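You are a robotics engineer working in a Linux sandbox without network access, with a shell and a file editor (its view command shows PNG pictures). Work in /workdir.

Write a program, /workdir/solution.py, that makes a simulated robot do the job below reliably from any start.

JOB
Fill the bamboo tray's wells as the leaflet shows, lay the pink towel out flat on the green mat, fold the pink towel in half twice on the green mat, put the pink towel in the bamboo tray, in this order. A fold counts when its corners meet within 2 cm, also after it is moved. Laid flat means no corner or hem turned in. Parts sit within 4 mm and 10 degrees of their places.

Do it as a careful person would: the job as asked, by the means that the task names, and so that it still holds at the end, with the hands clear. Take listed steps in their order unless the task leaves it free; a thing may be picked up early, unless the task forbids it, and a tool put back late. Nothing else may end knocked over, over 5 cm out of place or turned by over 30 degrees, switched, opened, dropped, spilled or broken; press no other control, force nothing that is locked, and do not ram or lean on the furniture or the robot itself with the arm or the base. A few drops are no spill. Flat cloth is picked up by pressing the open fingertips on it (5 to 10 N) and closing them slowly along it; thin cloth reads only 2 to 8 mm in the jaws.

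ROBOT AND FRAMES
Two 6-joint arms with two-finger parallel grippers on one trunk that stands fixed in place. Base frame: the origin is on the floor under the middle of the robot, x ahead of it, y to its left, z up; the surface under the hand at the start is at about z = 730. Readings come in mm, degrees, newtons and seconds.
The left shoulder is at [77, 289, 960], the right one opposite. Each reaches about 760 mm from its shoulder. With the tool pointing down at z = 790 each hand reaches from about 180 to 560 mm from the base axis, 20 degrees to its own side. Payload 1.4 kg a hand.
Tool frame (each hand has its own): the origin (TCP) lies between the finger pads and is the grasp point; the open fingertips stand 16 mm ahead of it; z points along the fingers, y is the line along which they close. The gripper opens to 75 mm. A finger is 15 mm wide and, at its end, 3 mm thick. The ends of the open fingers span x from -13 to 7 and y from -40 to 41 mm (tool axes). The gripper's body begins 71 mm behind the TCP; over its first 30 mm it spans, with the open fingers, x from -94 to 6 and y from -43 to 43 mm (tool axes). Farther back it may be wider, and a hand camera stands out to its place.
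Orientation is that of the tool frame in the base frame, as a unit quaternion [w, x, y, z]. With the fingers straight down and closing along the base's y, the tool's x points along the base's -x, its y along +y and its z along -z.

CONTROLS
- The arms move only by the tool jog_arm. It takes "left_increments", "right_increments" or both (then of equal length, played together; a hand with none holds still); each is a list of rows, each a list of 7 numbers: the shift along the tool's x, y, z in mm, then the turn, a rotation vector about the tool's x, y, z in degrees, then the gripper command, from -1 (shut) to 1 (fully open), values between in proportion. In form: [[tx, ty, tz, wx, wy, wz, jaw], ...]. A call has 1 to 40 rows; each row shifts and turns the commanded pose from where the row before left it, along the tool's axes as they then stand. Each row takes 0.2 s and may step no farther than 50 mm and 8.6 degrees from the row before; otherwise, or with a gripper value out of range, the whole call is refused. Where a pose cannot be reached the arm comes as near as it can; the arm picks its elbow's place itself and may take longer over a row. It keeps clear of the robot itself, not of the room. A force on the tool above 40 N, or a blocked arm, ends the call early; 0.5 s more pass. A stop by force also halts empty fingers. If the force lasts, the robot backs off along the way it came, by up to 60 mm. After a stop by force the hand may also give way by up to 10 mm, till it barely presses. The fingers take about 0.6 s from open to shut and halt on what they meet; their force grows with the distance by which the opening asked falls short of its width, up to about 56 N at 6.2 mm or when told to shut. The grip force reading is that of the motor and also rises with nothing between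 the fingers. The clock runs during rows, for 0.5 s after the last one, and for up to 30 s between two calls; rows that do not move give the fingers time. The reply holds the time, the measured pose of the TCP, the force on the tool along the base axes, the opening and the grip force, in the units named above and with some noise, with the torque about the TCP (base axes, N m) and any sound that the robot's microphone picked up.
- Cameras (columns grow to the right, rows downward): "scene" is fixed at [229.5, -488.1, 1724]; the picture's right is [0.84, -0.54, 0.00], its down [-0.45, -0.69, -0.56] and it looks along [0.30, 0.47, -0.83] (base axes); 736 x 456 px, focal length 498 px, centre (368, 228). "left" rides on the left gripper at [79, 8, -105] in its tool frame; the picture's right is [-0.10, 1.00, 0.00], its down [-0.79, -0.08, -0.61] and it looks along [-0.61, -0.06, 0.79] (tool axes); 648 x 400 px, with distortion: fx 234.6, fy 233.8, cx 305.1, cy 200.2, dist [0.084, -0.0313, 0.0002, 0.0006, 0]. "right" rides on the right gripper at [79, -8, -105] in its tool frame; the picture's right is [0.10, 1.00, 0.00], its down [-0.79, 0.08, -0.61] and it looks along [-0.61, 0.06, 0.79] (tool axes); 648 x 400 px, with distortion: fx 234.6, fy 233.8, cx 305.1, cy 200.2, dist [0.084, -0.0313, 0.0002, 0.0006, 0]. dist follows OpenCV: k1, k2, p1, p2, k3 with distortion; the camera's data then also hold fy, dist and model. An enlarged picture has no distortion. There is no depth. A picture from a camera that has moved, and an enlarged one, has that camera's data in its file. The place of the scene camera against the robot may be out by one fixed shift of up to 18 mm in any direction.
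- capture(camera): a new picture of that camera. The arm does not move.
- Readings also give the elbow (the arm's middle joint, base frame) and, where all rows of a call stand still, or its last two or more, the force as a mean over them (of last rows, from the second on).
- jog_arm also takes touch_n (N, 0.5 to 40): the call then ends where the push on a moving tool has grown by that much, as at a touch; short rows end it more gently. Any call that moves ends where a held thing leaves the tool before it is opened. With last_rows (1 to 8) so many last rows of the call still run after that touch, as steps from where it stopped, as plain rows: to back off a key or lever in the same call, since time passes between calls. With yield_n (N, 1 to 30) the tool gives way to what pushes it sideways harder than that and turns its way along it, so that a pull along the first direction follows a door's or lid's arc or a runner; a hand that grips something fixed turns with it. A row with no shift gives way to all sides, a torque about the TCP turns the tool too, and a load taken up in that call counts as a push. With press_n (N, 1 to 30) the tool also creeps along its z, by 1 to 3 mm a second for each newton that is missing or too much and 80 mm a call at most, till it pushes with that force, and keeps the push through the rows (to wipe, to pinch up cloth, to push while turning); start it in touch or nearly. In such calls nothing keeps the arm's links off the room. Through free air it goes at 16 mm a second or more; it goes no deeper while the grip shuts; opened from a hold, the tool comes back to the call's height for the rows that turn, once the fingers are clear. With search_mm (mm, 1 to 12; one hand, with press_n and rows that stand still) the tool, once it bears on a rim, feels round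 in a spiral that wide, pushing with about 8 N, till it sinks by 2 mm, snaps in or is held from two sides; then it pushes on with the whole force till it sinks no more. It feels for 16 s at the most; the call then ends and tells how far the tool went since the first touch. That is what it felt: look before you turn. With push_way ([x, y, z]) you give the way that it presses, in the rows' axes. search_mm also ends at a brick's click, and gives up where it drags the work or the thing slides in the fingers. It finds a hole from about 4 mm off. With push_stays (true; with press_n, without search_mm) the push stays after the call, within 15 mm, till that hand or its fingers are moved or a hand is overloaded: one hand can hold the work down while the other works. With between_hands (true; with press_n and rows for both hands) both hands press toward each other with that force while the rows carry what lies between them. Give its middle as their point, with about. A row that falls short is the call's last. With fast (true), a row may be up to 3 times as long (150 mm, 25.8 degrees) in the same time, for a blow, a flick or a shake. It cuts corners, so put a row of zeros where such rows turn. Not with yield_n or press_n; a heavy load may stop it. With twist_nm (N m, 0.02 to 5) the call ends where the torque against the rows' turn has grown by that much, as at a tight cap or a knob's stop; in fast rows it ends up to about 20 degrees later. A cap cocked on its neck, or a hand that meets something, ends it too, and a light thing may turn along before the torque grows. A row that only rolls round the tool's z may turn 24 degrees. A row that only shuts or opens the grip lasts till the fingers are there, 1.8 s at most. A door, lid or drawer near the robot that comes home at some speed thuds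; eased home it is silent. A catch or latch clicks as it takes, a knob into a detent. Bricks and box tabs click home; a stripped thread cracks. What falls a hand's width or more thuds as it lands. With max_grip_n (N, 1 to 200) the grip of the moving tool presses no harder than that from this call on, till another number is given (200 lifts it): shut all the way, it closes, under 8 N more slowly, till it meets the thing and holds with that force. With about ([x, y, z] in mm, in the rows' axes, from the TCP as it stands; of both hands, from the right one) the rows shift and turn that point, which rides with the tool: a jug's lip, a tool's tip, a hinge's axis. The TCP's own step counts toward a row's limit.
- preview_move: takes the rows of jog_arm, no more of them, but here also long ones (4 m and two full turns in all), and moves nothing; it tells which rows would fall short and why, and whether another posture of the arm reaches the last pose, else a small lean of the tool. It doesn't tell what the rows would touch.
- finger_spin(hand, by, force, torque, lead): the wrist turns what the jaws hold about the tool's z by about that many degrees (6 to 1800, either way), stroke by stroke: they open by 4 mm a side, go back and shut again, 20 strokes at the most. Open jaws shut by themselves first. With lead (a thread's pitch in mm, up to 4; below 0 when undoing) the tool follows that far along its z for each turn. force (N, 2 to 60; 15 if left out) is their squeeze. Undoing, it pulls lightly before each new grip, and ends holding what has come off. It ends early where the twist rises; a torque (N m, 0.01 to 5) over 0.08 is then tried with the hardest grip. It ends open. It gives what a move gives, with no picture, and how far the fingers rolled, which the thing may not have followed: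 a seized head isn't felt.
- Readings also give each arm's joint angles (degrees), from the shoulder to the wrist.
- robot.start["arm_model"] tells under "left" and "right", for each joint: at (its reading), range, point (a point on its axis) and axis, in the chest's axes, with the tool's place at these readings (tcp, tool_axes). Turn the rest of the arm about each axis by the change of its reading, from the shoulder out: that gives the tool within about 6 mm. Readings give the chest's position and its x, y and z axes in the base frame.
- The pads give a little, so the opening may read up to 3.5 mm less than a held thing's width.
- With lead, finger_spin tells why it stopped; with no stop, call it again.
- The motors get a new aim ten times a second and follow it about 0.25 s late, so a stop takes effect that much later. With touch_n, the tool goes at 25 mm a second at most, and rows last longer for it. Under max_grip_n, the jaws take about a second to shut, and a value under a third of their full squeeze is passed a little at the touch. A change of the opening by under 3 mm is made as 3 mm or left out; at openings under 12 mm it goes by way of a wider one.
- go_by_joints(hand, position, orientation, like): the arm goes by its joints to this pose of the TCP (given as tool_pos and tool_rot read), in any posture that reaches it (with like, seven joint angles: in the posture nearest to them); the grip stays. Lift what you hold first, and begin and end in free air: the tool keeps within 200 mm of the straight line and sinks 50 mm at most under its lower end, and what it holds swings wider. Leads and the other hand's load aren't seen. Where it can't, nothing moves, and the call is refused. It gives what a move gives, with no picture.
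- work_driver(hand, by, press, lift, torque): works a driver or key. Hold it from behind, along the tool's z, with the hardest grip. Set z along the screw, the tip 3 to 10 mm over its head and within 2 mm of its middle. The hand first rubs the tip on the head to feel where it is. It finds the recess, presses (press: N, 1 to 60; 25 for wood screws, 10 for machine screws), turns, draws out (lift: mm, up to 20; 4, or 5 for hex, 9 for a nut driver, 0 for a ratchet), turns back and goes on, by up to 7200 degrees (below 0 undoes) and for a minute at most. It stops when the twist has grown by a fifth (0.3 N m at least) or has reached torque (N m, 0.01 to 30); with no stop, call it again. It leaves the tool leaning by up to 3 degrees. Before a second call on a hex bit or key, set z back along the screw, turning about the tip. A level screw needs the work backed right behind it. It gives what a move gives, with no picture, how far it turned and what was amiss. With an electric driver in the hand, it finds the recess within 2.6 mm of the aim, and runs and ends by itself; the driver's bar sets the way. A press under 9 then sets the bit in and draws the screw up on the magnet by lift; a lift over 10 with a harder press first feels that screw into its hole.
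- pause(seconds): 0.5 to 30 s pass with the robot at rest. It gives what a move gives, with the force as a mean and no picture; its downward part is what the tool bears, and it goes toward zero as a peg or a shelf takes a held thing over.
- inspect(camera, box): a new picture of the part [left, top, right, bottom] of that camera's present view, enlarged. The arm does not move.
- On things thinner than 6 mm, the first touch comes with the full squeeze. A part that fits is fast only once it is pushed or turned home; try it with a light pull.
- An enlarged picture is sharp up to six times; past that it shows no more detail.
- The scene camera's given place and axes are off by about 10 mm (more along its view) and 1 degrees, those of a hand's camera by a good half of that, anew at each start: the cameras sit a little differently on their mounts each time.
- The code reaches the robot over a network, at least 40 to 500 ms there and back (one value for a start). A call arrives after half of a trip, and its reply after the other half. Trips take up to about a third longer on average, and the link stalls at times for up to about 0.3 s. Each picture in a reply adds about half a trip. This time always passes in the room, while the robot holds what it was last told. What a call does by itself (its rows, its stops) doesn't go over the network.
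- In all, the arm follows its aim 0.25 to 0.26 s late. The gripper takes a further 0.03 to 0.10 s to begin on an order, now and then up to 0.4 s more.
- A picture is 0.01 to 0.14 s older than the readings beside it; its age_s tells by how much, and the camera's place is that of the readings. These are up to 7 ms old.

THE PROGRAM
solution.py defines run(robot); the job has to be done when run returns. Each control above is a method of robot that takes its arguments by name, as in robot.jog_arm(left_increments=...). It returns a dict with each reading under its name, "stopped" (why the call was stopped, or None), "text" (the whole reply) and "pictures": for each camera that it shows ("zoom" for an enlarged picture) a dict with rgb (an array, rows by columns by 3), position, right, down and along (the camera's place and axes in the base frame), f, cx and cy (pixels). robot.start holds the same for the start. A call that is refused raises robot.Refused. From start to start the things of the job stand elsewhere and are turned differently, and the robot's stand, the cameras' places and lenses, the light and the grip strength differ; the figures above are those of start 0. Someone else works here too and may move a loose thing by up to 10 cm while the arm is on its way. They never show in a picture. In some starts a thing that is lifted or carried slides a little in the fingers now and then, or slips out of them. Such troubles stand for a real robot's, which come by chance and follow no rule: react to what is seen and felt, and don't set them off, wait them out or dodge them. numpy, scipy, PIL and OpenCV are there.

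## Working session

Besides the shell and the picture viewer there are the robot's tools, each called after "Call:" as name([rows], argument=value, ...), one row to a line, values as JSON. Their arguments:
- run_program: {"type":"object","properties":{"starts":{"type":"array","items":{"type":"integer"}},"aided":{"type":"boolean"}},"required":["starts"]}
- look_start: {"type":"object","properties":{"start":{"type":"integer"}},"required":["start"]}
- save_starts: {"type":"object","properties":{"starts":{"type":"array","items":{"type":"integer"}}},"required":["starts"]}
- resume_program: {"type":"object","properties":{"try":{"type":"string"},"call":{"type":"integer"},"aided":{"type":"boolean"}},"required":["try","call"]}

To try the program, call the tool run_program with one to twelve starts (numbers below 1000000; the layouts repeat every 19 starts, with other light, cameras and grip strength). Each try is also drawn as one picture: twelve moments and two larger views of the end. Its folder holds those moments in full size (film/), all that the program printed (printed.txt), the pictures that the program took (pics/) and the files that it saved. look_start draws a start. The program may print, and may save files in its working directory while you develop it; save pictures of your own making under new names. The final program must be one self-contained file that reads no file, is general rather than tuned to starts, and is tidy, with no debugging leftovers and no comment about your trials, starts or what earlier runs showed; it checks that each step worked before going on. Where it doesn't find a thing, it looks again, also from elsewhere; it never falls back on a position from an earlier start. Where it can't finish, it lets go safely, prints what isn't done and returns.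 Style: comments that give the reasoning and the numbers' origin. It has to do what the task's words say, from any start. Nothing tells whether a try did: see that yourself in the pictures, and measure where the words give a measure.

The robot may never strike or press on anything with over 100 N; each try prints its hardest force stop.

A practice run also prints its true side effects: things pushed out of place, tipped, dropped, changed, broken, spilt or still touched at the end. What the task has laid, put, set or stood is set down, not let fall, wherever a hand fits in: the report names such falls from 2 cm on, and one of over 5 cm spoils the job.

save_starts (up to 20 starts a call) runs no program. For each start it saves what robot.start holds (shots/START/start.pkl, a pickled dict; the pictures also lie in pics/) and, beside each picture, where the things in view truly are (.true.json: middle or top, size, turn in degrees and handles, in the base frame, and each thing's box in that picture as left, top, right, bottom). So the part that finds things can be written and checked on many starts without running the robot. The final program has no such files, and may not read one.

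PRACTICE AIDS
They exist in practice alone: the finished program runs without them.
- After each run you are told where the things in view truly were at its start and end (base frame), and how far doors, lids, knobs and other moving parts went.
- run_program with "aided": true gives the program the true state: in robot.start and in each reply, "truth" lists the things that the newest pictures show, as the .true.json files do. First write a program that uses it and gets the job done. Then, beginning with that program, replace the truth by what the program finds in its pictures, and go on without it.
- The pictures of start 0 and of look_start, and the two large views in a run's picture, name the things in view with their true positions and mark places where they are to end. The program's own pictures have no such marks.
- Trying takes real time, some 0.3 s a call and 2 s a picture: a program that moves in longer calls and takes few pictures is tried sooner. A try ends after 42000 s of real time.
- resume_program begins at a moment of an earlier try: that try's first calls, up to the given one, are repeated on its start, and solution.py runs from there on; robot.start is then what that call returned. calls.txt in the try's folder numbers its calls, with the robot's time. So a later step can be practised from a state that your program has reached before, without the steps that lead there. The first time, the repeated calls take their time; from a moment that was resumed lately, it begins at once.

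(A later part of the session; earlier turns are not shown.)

```bash
cd /workdir && ls && wc -l p*.py
```

```text
build.py
cv.py
dev.py
devhead.py
exp.py
exp_flat1.py
exp_flip.py
exp_hem.py
exp_prev.py
exp_put.py
exp_put2.py
exphead.py
fit0.py
kv.py
last
layouts.pkl
lg
lib.py
montage.py
mv.py
old_exphead.txt
old_p5.txt
p0_doc.py
p1_base.py
p2_see.py
p3_move.py
p4_parts.py
p5_towel.py
p6_cloth.py
p9_run.py
pics
poses.pkl
poses13.pkl
ps.py
queue.txt
runs
shots
show.py
sol_082_dev.py
solution.py
start0
stats.py
t1.py
t10.py
t11.py
t12.py
t13.py
t14.py
t15.py
t16.py
t17.py
t18.py
t19.py
t2.py
t20.py
t21.py
t22.py
t23.py
t24.py
t25.py
t26.py
t27.py
t28.py
t29.py
t3.py
t30.py
t31.py
t32.py
t33.py
t34.py
t35.py
t36.py
t37.py
t38.py
t39.py
t4.py
t40.py
t41.py
t42.py
t43.py
t44.py
t45.py
t5.py
t6.py
t7.py
t8.py
t9.py
v
xlib.py
     7 p0_doc.py
   144 p1_base.py
   487 p2_see.py
   380 p3_move.py
   494 p4_parts.py
   170 p5_towel.py
   522 p6_cloth.py
    26 p9_run.py
    14 ps.py
  2244 total
```

```bash
cd /workdir && cat p6_cloth.py
```

```text
# ---------------------------------------------------------------------------------------------
# Handling cloth. Places here are those of the point between the fingertips.
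# ---------------------------------------------------------------------------------------------

TIP = vec(-3, 0, TIP_AHEAD)  # the middle of the fingers' ends, in tool axes
LEANS = sorted(np.arange(-40, 76, 2.5), key=abs)
HOVER = 100.0  # over the mat, and so over the parts in their wells


def tip_pose(point, axes):
    return point - axes @ TIP, axes


def tip_of(rig, hand):
    place, axes = rig.pose(hand)
    return place + axes @ TIP


def within_reach(rig, hand, point, axes):
    """The pose with the fingertips at the point, leaned away from the shoulder or toward it, and
    if need be turned, no more than the arm needs."""
    best = -3, None  # the joints' limits and the margins allow for that much
    for swing, angle in itertools.product((0, -15, 15, -30, 30), LEANS):
        pose = tip_pose(point, leaning(turn(Z * swing) @ axes, point - ARM_BASE[hand], angle))
        best = max(best, (rig.room(hand, *pose), pose), key=lambda option: option[0])
        if best[0] > 1:
            break
    if best[1] is None:
        note("unreachable", hand, point, bearing(-axes[:, 0]))  # DEV
        raise Trouble(f"the towel's way is out of the {hand} arm's reach")
    return best[1]


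def carry(rig, paths, speed, **options):
    """Leads fingertips through (point, axes) waypoints. Cloth does not mind how the hand leans,
    so the axes give way wherever the arm could not follow otherwise."""
    keys = {hand: [(tip_of(rig, hand), rig.pose(hand)[1]), *path] for hand, path in paths.items()}
    legs = np.max([[length(b[0] - a[0]) for a, b in zip(path, path[1:])]
                   for path in keys.values()], 0)
    poses = {hand: [within_reach(rig, hand, a + part * (b - a),
                                 a_axes @ turn(part * turn_vector(a_axes.T @ b_axes)))
                    for (a, a_axes), (b, b_axes), leg in zip(path, path[1:], legs)
                    for part in np.linspace(0, 1, 2 + int(leg / 50))[1:]]
             for hand, path in keys.items()}
    return rig.move(poses, speed, **options)


def holds_cloth(rig, *hands):
    """Empty jaws read 0 mm; a single hem in them reads 2 mm."""
    return all(1 < rig.width[hand] < 20 for hand in hands)


def bring(rig, paths, speed, **options):
    """carry() for hands that hold the towel. True if they arrived and still hold it."""
    return carry(rig, paths, speed, **options) and holds_cloth(rig, *paths)


def raise_cloth(rig, hands, height):
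    """Lifts what has just been pinched. Pressing leaves the command a degree or two off the hand,
    which would throw a long call off by a centimetre; this short one brings the two together."""
    return bring(rig, {hand: [(at_height(tip_of(rig, hand), MAT_Z + height), rig.pose(hand)[1])]
                       for hand in hands}, 70)


def let_go(rig, hands, opening=44):
    """Opens slowly and draws the fingers out along their length, so that the pinched ridge can
    unroll behind them; then rises clear."""
    rig.grip({hand: np.linspace(0, opening, 4)[1:].clip(min(rig.width[hand], opening)) for hand in hands})
    back = {hand: tip_of(rig, hand) - 45 * rig.pose(hand)[1][:, 2] + 15 * Z for hand in hands}
    carry(rig, {hand: [(back[hand], rig.pose(hand)[1])] for hand in hands}, 60)
    carry(rig, {hand: [(back[hand] + 75 * Z, rig.pose(hand)[1])] for hand in hands}, 150)


Pinch = collections.namedtuple("Pinch", "cost hand point axes")


def plan_pinch(rig, hand, point, heading, leeway=0, pitch=0, lean=0 * Z):
    """The tool axes nearest to this heading and pitch with which the hand can pinch at the point;
    the cost is how many degrees off they are, and infinite if there are none. Both fingertips
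    must bear, so the hand is only rolled by what `lean` (degrees along a way) asks for."""
    options = [(abs(swing) * 0.6 + abs(tilt - pitch), swing, tilt)
               for swing in range(-leeway, leeway + 1, 10) for tilt in range(-30, 41, 5)]
    for cost, swing, tilt in sorted(options):
        axes = leaning(attitude(heading + swing, tilt), lean, length(lean))
        if all(rig.room(hand, *tip_pose(at_height(point, MAT_Z + up), axes)) > 1 for up in (5, HOVER)):
            return Pinch(cost, hand, at_height(point, MAT_Z), axes)
    return Pinch(math.inf, hand, point, None)


def pinch(rig, cloth, plan, opening, force, radius, aim=lambda picture, point: point):
    """Looks from close by whether the towel still lies as it did within `radius` of the planned
    point, presses the open fingertips on it and closes them slowly along it. Gives how far the
    towel lay off; None if it has been moved away or if the jaws stay empty."""
    _, hand, point, axes = plan
    rig.travel({hand: tip_pose(point + HOVER * Z, axes)}, {hand: FULL_OPENING}, rest=2)
    picture = rig.look(hand)
    shift = cloth.shift_seen(picture, point, radius)
    if shift is None:
        return None
    shift = aim(picture, point + shift) - point
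    # A finger's end reaches 10 mm to either side of its middle, so pitch makes one edge lower.
    above = tip_pose(point + shift + (18 + 10 * abs(axes[2, 0]) + opening / 2 * abs(axes[2, 1])) * Z, axes)
    rig.move({hand: [above]}, 120, {hand: opening})
    rig.settle({hand: above}, within=1.5, tries=2)
    dev_pinch(rig, hand, "above", point + shift)  # DEV
    for _ in range(4):  # friction can slow the creep, so it goes on till the hand sinks no more
        before = tip_of(rig, hand)[2]
        press_down(rig, hand, force, [opening] * 8)
        if tip_of(rig, hand)[2] > before - 1.5 or tip_of(rig, hand)[2] < MAT_Z + 2:
            break
    dev_pinch(rig, hand, "pressed", point + shift)  # DEV
    # The ridge collapsing between the fingers can pass for a thing lost, which ends the call.
    openings = np.linspace(opening, 0, 9)[1:]
    while len(openings) and not press_down(rig, hand, force, openings):
        openings = openings[1:][openings[1:] < rig.width[hand] - 2]
    dev_pinch(rig, hand, "shut", point + shift)  # DEV
    return shift if holds_cloth(rig, hand) else None


def release(rig):
    """Ends a move that has not gone as planned: whatever is still held is lowered to the mat, and
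    the hands let go and rise clear."""
    holding = [hand for hand in HANDS if holds_cloth(rig, hand)]
    if any(tip_of(rig, hand)[2] > MAT_Z + 45 for hand in holding):
        carry(rig, {hand: [(at_height(tip_of(rig, hand), MAT_Z + 40),
                            attitude(bearing(-rig.pose(hand)[1][:, 0])))] for hand in holding}, 100)
    low = [hand for hand in HANDS if rig.width[hand] < 20 or tip_of(rig, hand)[2] < MAT_Z + 80]
    if low:
        let_go(rig, low)


# ---------------------------------------------------------------------------------------------
# Laying the towel out. The work frame has its origin under the middle of the flat towel's near
# hem, and the mat's axes.
# ---------------------------------------------------------------------------------------------

def tray_gap(rig, points):
    """The least distance of the points from the tray, in plan."""
    return length(np.maximum(abs(from_base(rig.calibration.tray, points)[:, :2]) - TRAY_HALF, 0)).min()


def footprint(work):
    return to_base(work, [(u, v, MAT_Z) for u in np.linspace(0, TOWEL_SHORT, 7)
                          for v in np.linspace(-TOWEL_LONG / 2, TOWEL_LONG / 2, 7)])


def work_frame(rig):
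    """The near hem lies 25 mm inside the mat, and no nearer than x = 258, where a hand's camera
    would meet the robot's beam. With the middle at y = 145 the left hand reaches the towel's right
    end to fold it and the right hand its middle to take it away; the tray may force it leftward."""
    mat = rig.calibration.mat
    u, v, _ = from_base(mat, (258, 145, 0))
    for v in np.arange(min(v, MAT_HALF[1] - 235), MAT_HALF[1] - 225, 5):
        work = to_base(mat, (max(u, 25 - MAT_HALF[0]), v, 0)) + mat[2] * Z
        if tray_gap(rig, footprint(work)) > 15:
            break
    return work


def plan_tip(rig, hand, tip, outward):
    """A heap's tip is pinched across its bisector, with the hand facing `outward` or the heap; in
    the latter case it is pitched forward, to keep the fingers' sloping backs off the heap."""
    return plan_pinch(rig, hand, tip.point + 22 * tip.inward,
                      bearing(tip.inward) + 180 * outward, 80, 0 if outward else 20)


def pinch_tip(rig, cloth, tip, plan):
    """A tip that slips from between the fingers is tried again farther in, with a wider bite."""
    return any(pinch(rig, cloth, plan._replace(point=plan.point + more * tip.inward), 40 + 2 * more, 8, 60)
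               is not None for more in (0, 8))


def plan_hem_end(rig, hand, cloth, tip, way, outward):
    """The end of a hem that runs that way from the tip is pinched with the jaws closing along the
    hem, 30 mm from the corner. Squeezed on the bias, the weave would shear instead of rising."""
    way = max([unit(way), *tip.sides], key=lambda side: side @ unit(way) + 0.06 * (side @ unit(way) < 0.9999))
    inside = np.cross(way, Z) * SIDE[hand] * (1 if outward else -1)
    a, b = ((cloth.outline[length(cloth.outline - tip.point) < 70] - tip.point) @ axis for axis in (way, inside))
    a, b = a.min() + 32, min(b[abs(a - a.min() - 32) < 15], default=0)
    # Pitched forward, a fingertip bears on its rear edge, 10 mm behind its middle.
    return plan_pinch(rig, hand, tip.point + a * way + (b + (8 if outward else 18)) * inside,
                      bearing(inside) + 180 * outward, 30, 15)


def tow_goal(rig, hand, start, work, side):
    """Where a corner is towed to: along the near hem's place to the left (side 1) or the right,
    by 340 mm if the mat, the tray and the arm's reach allow."""
    goals = to_base(work, [(max(5, 293 - work[0]), side * v, MAT_Z) for v in range(100, 340, 10)])
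    for goal, farther in zip(goals, goals[1:]):
        if (length(goal - start) > 340 or tray_gap(rig, [farther]) < 35
                or abs(from_base(rig.calibration.mat, farther)[1]) > MAT_HALF[1] - 30
                or length((farther - ARM_BASE[hand])[:2]) > 500):
            break
    return goal


def tow(rig, hand, goal, work):
    """Draws a held corner low over the mat and leaves it at the goal. That pulls the heap out and
    straightens the hem from this corner to the next."""
    start, side = tip_of(rig, hand), np.sign(from_base(work, goal)[1])
    axes = attitude(work[2] - side * (90 if side == SIDE[hand] else 35), 15)
    # Bowing toward the robot, the way draws the heap's far end into reach.
    bend = vec(goal[0], (start[1] + goal[1]) / 2, MAT_Z + 70)
    if bring(rig, {hand: [(bend, axes), (goal + 45 * Z - 25 * side * Y, axes), (goal + 12 * Z, axes)]},
             130, rest=1):
        let_go(rig, [hand], 36)


def spread(rig, work, outward):
    """Lifts the towel by the held ends of a long hem and lays it down with the same face up,
    dragging it a little so that it comes to lie smooth. The hem that is held ends as the far one
    if the hands face `outward`."""
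    def way(*stages):
        # The hem is taut at this span: at each end 42 mm of it are in the jaws or beyond them.
        return {hand: [(to_base(work, (TOWEL_SHORT + 25 - u if outward else u, SIDE[hand] * (TOWEL_LONG / 2 - 42), MAT_Z + z)),
                        attitude(work[2], 15, SIDE[hand] * roll)) for u, z, roll in stages] for hand in HANDS}

    # The hanging hem is to touch down 50 mm beyond its place, if the leaflet leaves room for that.
    far = TOWEL_SHORT + 50
    if rig.leaflet is not None and not outward:
        foot = from_base(work, to_base(rig.leaflet, [(0, v, 0) for v in np.linspace(-1, 1, 15) * LEAFLET_HALF]))
        far = max(TOWEL_SHORT, min([far] + [u - 25 for u, v, _ in foot if abs(v) < TOWEL_LONG / 2 + 30]))
    if (raise_cloth(rig, HANDS, 50)
            and bring(rig, way((170, TOWEL_SHORT + 35, 0), (far, TOWEL_SHORT + 20, 0)), 130, rest=2)
            and dev_span(rig, "hang")  # DEV
            and bring(rig, way((far - 50, 245, 0), (110, 110, 0), (45, 42, 12), (15, 16, 18)), 130, rest=1)):
        dev_span(rig, "laid")  # DEV
        return let_go(rig, HANDS, 40)
    # If one corner has slipped out, the other is towed aside, so that it does not end in a heap.
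    for hand in HANDS:
        if holds_cloth(rig, hand) and not holds_cloth(rig, other(hand)):
            rig.travel({other(hand): rest_pose(other(hand))})
            tow(rig, hand, tow_goal(rig, hand, at_height(work, MAT_Z), work, SIDE[hand]), work)


def lay_out(rig, cloth, work, tried):
    """One move toward a flat towel: both hands spread it if they can take the ends of a long hem;
    otherwise one hand tows the tip that is most like a corner. `tried` holds the places pinched so
    far: they are avoided, and the more there are, the less likely a hem will do."""
    def staleness(*tips):
        return 12 * sum(length(tip.point - point) < 50 for tip in tips for point in tried)

    hems, options = long_hems(cloth), []
    for score, *tips in hems[:4]:
        way = tips[0].point - tips[1].point
        score -= staleness(*tips)
        if score > max(-45 - 8 * len(tried), hems[0][0] - 70) and length(way) > 320 and abs(bearing(way) - 90) < 70:
            outward = np.cross(way, cloth.outline.mean(0) - tips[1].point)[2] > 0
            plans = [plan_hem_end(rig, hand, cloth, tip, -SIDE[hand] * way, outward) for hand, tip in zip(HANDS, tips)]
            note("PAIR", score, *[tip.point for tip in tips], outward, [p.cost for p in plans])  # DEV
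            cost = sum(plan.cost for plan in plans)
            if cost < 110:
                options.append((cost / 2 - score, tips, plans, outward))
    if options:
        _, tips, plans, outward = min(options, key=lambda option: option[0])
        tried += [tip.point for tip in tips]
        rig.travel({"right": rest_pose("right")})
        if all(any(pinch(rig, cloth, plan, opening, 8, 70) is not None for opening in (44, 54)) for plan in plans):
            spread(rig, work, outward)
        return
    # A corner is sharp and sticks far out. It should go a long way, and away from the heap.
    for tip, (hand, side) in itertools.product(cloth.tips(), (("right", -1), ("left", -1), ("left", 1))):
        goal = tow_goal(rig, hand, tip.point, work, side)
        cost = (tip.blunt + staleness(tip) - length(cloth.outline - tip.point).max()
                + max(0, 340 - length(goal - tip.point))**2 / 300 + 25 * (hand == "left") + 25 * (side > 0)
                - 70 * unit(goal - tip.point) @ unit(tip.point - cloth.outline.mean(0)))
        if not near_other(hand, tip.point):
            options += [(cost + plan.cost / 2, tip, plan, goal)
                        for plan in (plan_tip(rig, hand, tip, outward) for outward in (False, True))]
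    cost, tip, plan, goal = min(options, key=lambda option: option[0], default=[math.inf] * 4)
    if cost == math.inf:
        raise Trouble("no hand can reach a corner of the towel")
    note("TOW", plan.hand, plan.point, goal, bearing(-plan.axes[:, 0]))  # DEV
    tried.append(tip.point)
    rig.travel({other(plan.hand): rest_pose(other(plan.hand))})
    if pinch_tip(rig, cloth, tip, plan) and raise_cloth(rig, [plan.hand], 40):
        tow(rig, plan.hand, goal, work)


# ---------------------------------------------------------------------------------------------
# Folding it and putting it away
# ---------------------------------------------------------------------------------------------

# In the second fold the outer layer goes the longer way round, by pi times a layer's thickness, or
# 19 mm. So that the two pairs of corners share that, the first fold sets its top layer about 8 mm
# to the left: the jaws close askew by this many degrees, and so join the halves that far apart.
SKEW = 10


def fold_along(rig, cloth, sheet, work):
    """The first fold. Each hand pinches the middle of a short hem; lifted, the halves hang side by
    side, and they are laid down away from the robot. False if the hands cannot reach the hems."""
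    def middle(picture, point):
        """An error here counts twice in the fold, so the hem is measured again from close by."""
        points = Plan(point[:2] - 200, point[:2] + 200, 1).points(MAT_Z + LAYER - 1)
        pink, bare, glare, _ = sort_cloth(picture, points, rig.calibration.mat)
        hem = points[ndimage.binary_opening((pink | glare) & ~bare, np.ones((3, 3)))] - point
        hem = hem[abs(hem @ sheet.along) < 11] @ sheet.across
        note("HEM", hem.min(), hem.max())  # DEV
        whole = len(hem) and abs(np.ptp(hem) - TOWEL_SHORT) < 16
        return point + (hem.min() + hem.max()) / 2 * sheet.across if whole else point

    plans = [plan_pinch(rig, hand, end - 14 * SIDE[hand] * sheet.along, bearing(-SIDE[hand] * sheet.along) + SKEW)
             for hand, end in zip(HANDS, sheet.corners.mean(1)[::-1])]
    if max(plan.cost for plan in plans) == math.inf:
        return False
    rig.travel({"right": rest_pose("right")})
    if all(pinch(rig, cloth, plan, 50, 8, 260, middle) is not None for plan in plans):
        span = length((tip_of(rig, "left") - tip_of(rig, "right"))[:2])

        def way(*stages):
            return {hand: [(to_base(work, (u, SIDE[hand] * span / 2, MAT_Z + z)),
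                            leaning(attitude(work[2] - 90 * SIDE[hand]), -toward(work[2]), lean))
                           for u, z, lean in stages] for hand in HANDS}

        # The hems graze the mat at first, so that they trail instead of curling under. The top
        # layer is on the inside of the bend at the jaws and gains 9 mm there; leaning lessens that.
        if (raise_cloth(rig, HANDS, 40) and raise_cloth(rig, HANDS, 160)
                and bring(rig, way((-30, 155, 0)), 110, rest=3)
                and dev_hang(rig)  # DEV
                and bring(rig, way((-15, 136, 0), (60, 105, 5), (105, 62, 18), (132, 37, 28), (150, 17, 32)), 110, rest=1)):
            dev_f1(rig, "down")  # DEV
            let_go(rig, HANDS, 40)
    return True


FLAP_INSET, FLAP_OPENING, FLAP_SIDE = 32, 52, 55


def fold_across(rig, cloth, strip):
    """The second fold. The left hand pinches a ridge across both layers at the strip's right end
    and turns that end over onto the left one. False if it cannot reach."""
    # The strip is a little bowed, so each end is reckoned from its own hem.
    hems = unit(strip.corners[:, 1] - strip.corners[:, 0])
    alongs, (start, goal) = np.cross(Z, hems), strip.corners[:, 0] + FLAP_SIDE * hems
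    plan = plan_pinch(rig, "left", start + FLAP_INSET * alongs[0], bearing(hems[0]))
    if plan.cost == math.inf:
        return False
    rig.travel({"right": rest_pose("right")})
    shift = pinch(rig, cloth, plan, FLAP_OPENING, 10, 200)
    if shift is None:
        return True
    # Let go, the ridge and the flap beyond it unroll by their length less 9 mm that slipped under
    # the fingertips. The more the hand has leaned over, the less the two layers part in doing so:
    # 13 mm at 55 degrees, which is all that the gripper's body allows at the table. The ridge has
    # also drawn the corners 8 mm toward the jaws.
    start = plan.point + shift
    goal = goal - (FLAP_INSET + FLAP_OPENING / 2) * alongs[1] + 3 * hems[1]

    def way(goal, *stages):
        return {"left": [(start + part * (goal - start) + z * Z,
                          leaning(attitude(bearing(hem)), np.cross(hem, Z), lean))
                         for part, z, lean in stages for hem in [hems[0] + part * (hems[1] - hems[0])]]}

    # The pinch and the turning shove the strip about by a centimetre or two, so its left end is
    # looked at again when the hand is nearly there.
    shift = shift - 8 * hems[1] - 8 * alongs[1]
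    if not (bring(rig, {"left": [(start + 12 * alongs[0] + 35 * Z, plan.axes)]}, 70)
            and bring(rig, way(goal + shift, (0.2, 88, 16), (0.45, 110, 38), (0.75, 82, 55), (0.9, 52, 55), (0.99, 36, 55)),
                      100, rest=2)):
        return True
    seen = cloth.shift_seen(rig.look("left"), strip.corners[1, 0] + shift, 50, shift)
    dev_end(rig, strip, cloth, shift, seen)  # DEV
    shift = shift if seen is None else seen
    if bring(rig, way(goal + shift, (1, 23, 55)), 40, rest=1):
        rig.settle({"left": within_reach(rig, "left", *way(goal + shift, (1, 23, 55))["left"][0])}, 2, 2)
        note("W", rig.width["left"], tip_of(rig, "left") - goal - shift); dev_look(rig, "down", strip.along)  # DEV
        let_go(rig, ["left"])
        dev_look(rig, "unrolled", strip.along)  # DEV
        comb(rig, strip.corners[1, 0] + shift + 45 * hems[1], alongs[1])
    return True


def comb(rig, end, along):
    """Passes the shut fingers just above the packet's top and up over its hems. That turns out a
    flap that has stayed turned in, and does not touch one that lies flat."""
    axes = leaning(attitude(bearing(along) - 90), along, 15)
    rig.grip({"left": 0})
    carry(rig, {"left": [(end - 120 * along + z * Z, axes) for z in (95, 45)]}, 130)
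    carry(rig, {"left": [(end + step * along + z * Z, axes)
                         for step, z in ((-105, 29), (-62, 29), (-38, 42), (-10, 56), (0, 100))]}, 60)


# The packet is pinched this far off its middle, toward the side with the four corners; any farther
# from the jaws, the lowest of them would droop and be turned under when it is laid down.
OFF_MIDDLE = 16


def plan_packet(rig, hems, along):
    """The packet is taken by its four hems, which keeps its corners together; by its crease it
    would fan open. One fingertip bears on top of it and the other, by a lean of 12 degrees, on the
    mat 5 mm before the hems. Gives the pinch, and the headings of the packet, hems first, as it
    lies and as it is to lie in the tray; they count on from each other the way the wrist can turn."""
    point, tray, options = hems - 32 * along + OFF_MIDDLE * np.cross(Z, along), rig.calibration.tray, []
    for side, end in itertools.product((90, -90), (90, -90)):
        plans, headings = [], []
        for at, angle in ((point, bearing(along)), (to_base(tray, (0, -26, 0)), tray[2] + end)):
            plans.append(plan_pinch(rig, "right", at, angle + side, lean=-12 * toward(angle)))
            radial = bearing(at - ARM_BASE["right"])
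            headings.append(radial + wrap(angle + side - radial) - side)
        # The crease, which is let down first, had better hang at the end away from the parts.
        options.append((plans[0].cost + min(plans[1].cost, 60) / 2 + 20 * (end < 0), plans[0], side, *headings))
    return min(options, key=lambda option: option[0])[1:]


def slide_packet(rig, packet):
    """The left hand presses its open fingertips on the packet and slides it within the right hand's
    reach. Cloth clings to cloth more than to the mat, so the layers move as one; but turning twists
    the top one a little, so the packet is turned no more than it must be."""
    def poses(stages, heading, z):
        return [tip_pose(place + z * Z, attitude(heading + angle)) for place, angle in stages]

    slides = itertools.product(range(-120, 81, 20), range(-320, 21, 20), range(0, 181, 20))
    for x, y, turned in sorted(slides, key=lambda slide: math.hypot(*slide[:2]) + 4 * slide[2]):
        stages = [(packet.middle + part * vec(x, y, 0), part * turned) for part in np.linspace(0, 1, 6)]
        swept = np.vstack([place + (packet.corners.reshape(4, 3) - packet.middle) @ turn(Z * angle).T
                           for place, angle in stages])
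        # The packet lags behind the hand by a tenth of the way and of the turn.
        along = turn(Z * 0.9 * turned) @ packet.along
        hems = packet.middle + 0.9 * vec(x, y, 0) + packet.lengths.mean() / 2 * along
        if (length((hems - ARM_BASE["right"])[:2]) < 600 and tray_gap(rig, [*swept, *(swept[-4:] + swept[[-3, -1, -4, -2]]) / 2]) > 12
                and (abs(from_base(rig.calibration.mat, swept)[:, :2]) < MAT_HALF).all()
                and all(plan_packet(rig, hems + 12 * way, along)[0].cost <= 15 for way in (Y, X, -X))):
            room, heading = max((min(rig.room("left", *pose) for pose in poses(stages, heading, 15)), heading)
                                for heading in range(-180, 180, 15))
            if room > 1:
                break
    else:
        raise Trouble("the folded towel cannot be brought within the right hand's reach")
    rig.travel({"left": poses(stages, heading, HOVER)[0], "right": rest_pose("right")}, {"left": FULL_OPENING})
    rig.move({"left": poses(stages, heading, 4 * LAYER + 10)[:1]}, 120)
    press_down(rig, "left", 3, [FULL_OPENING] * 8)
    note("SLIDE", x, y, turned, heading, tip_of(rig, "left"))  # DEV
    rig.move({"left": poses(stages, heading, tip_of(rig, "left")[2] - MAT_Z)[1:]}, 160, press_n=3)
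    note("SLID", tip_of(rig, "left"), rig.reply["left_ft_force"])  # DEV
    rig.shift({"left": 90 * Z}, 120)
    return stages[-1][0], along


def carry_packet(rig, cloth, packet, plan, side, first, last):
    """Lifts the packet till it hangs clear of the parts, and lays it into the tray crease first."""
    def stage(crease, heading, ahead, z):
        return (at_height(crease + ahead * toward(heading) + OFF_MIDDLE * toward(heading + 90), MAT_Z + z),
                leaning(attitude(heading + side), -toward(heading), 12))

    # Four layers in a ridge read 11 to 13 mm; with less, the lowest has been left behind.
    rig.travel({"left": rest_pose("left")})
    dev_quad("before", packet.along)  # DEV
    if pinch(rig, cloth, plan, 74, 8, 200) is None or rig.width["right"] < 9 or not raise_cloth(rig, ["right"], 35):
        return packet.middle, packet.along
    # The middle of the tray's floor is at v = -26. The fingertips end 155 mm from the crease.
    goal = to_base(rig.calibration.tray, (0, -26, MAT_Z))
    start, end = packet.corners[0].mean(0), goal - 106 * toward(last)
    way = [stage(start, first, 140, 90), stage(start, first, 90, 155), stage(start, first, 50, 215)]
    way += [stage(start + part * (end - start), first + part * (last - first), 50 * (1 - part), 240)
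            for part in (0.2, 0.4, 0.6, 0.8, 1)]
    if (bring(rig, {"right": way}, 130, rest=3)
            and bring(rig, {"right": [stage(end, last, ahead, z) for ahead, z in
                                      ((10, 175), (40, 140), (85, 105), (133, 60), (155, 27))]}, 100, rest=1)):
        note("W", rig.width["right"])  # DEV
        let_go(rig, ["right"], 54)
        dev_look(rig, "free", toward(last), "right")  # DEV
    return goal, toward(last)


def in_tray(rig, cloth):
    u, v, _ = from_base(rig.calibration.tray, cloth.outline).T
    note("INTRAY", u.min(), u.max(), v.min(), v.max())  # DEV
    return max(abs(u).max() - TRAY_HALF[0], -v.min() - TRAY_HALF[1], v.max() - RACK_FROM_V - 10) < 20


def put_away(rig, cloth, packet):
    """Takes the packet into the tray, or else within reach of the hand that can. Gives where its
    middle is then, and the way from its crease to its hems."""
    plan, *headings = plan_packet(rig, packet.corners[1].mean(0), packet.along)
    note("PUT", plan.cost, *headings)  # DEV
    if plan.cost > 20:
        return slide_packet(rig, packet)
    return carry_packet(rig, cloth, packet, plan, *headings)


def fold_towel(rig, expected, stop=4, moves=12):
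    """Lays the towel out, folds it twice and puts it in the tray. It is looked at after every move,
    and its outline tells whether to go on, to try that move again, or to begin anew."""
    # Bounds of the long and the short sides and of a corner's gap after each step. A fold that is
    # 2 cm off makes the outline 1 cm larger.
    shapes = (((390, 430), (258, 290), 13), ((395, 430), (122, 156), 18), ((185, 240), (122, 175), 30))
    done, way, tried = 0, Y, []
    for hand in HANDS:  # told only to shut, the jaws often halt on the ridge with a fifth of that
        rig.grip({hand: FULL_OPENING}, max_grip_n=50)
    for _ in range(moves):
        cloth = see_towel(rig, expected, 2**min(done, 2))
        sheet, work = Sheet(cloth, way), work_frame(rig)
        dev_sheet(rig, done, cloth, sheet)  # DEV
        if done == 3:
            view_tray(rig)
            if in_tray(rig, cloth):
                return
        if done < 3 and sheet.measures(*shapes[done]):
            done += 1
        elif done and not sheet.measures(*shapes[done - 1]):
            done = 0
        if done >= stop: return  # DEV
        expected, way = footprint(work), Y
        try:
            if done == 3:
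                middle, way = put_away(rig, cloth, sheet)
                expected = circle(middle, 130, 12)[:, 0]
            elif done == 2 and fold_across(rig, cloth, sheet):
                expected = circle(sheet.middle + 100 * sheet.along, 130, 12)[:, 0]
            elif done == 1 and fold_along(rig, cloth, sheet, work):
                expected = expected[:28] + 25 * toward(work[2])
            else:
                done = 0
                lay_out(rig, cloth, work, tried)
        except Trouble as trouble:  # the next look shows what has come of it
            note("TROUBLE", trouble)  # DEV
            pass
        release(rig)
    raise Trouble("the towel does not come to lie as it should")
```

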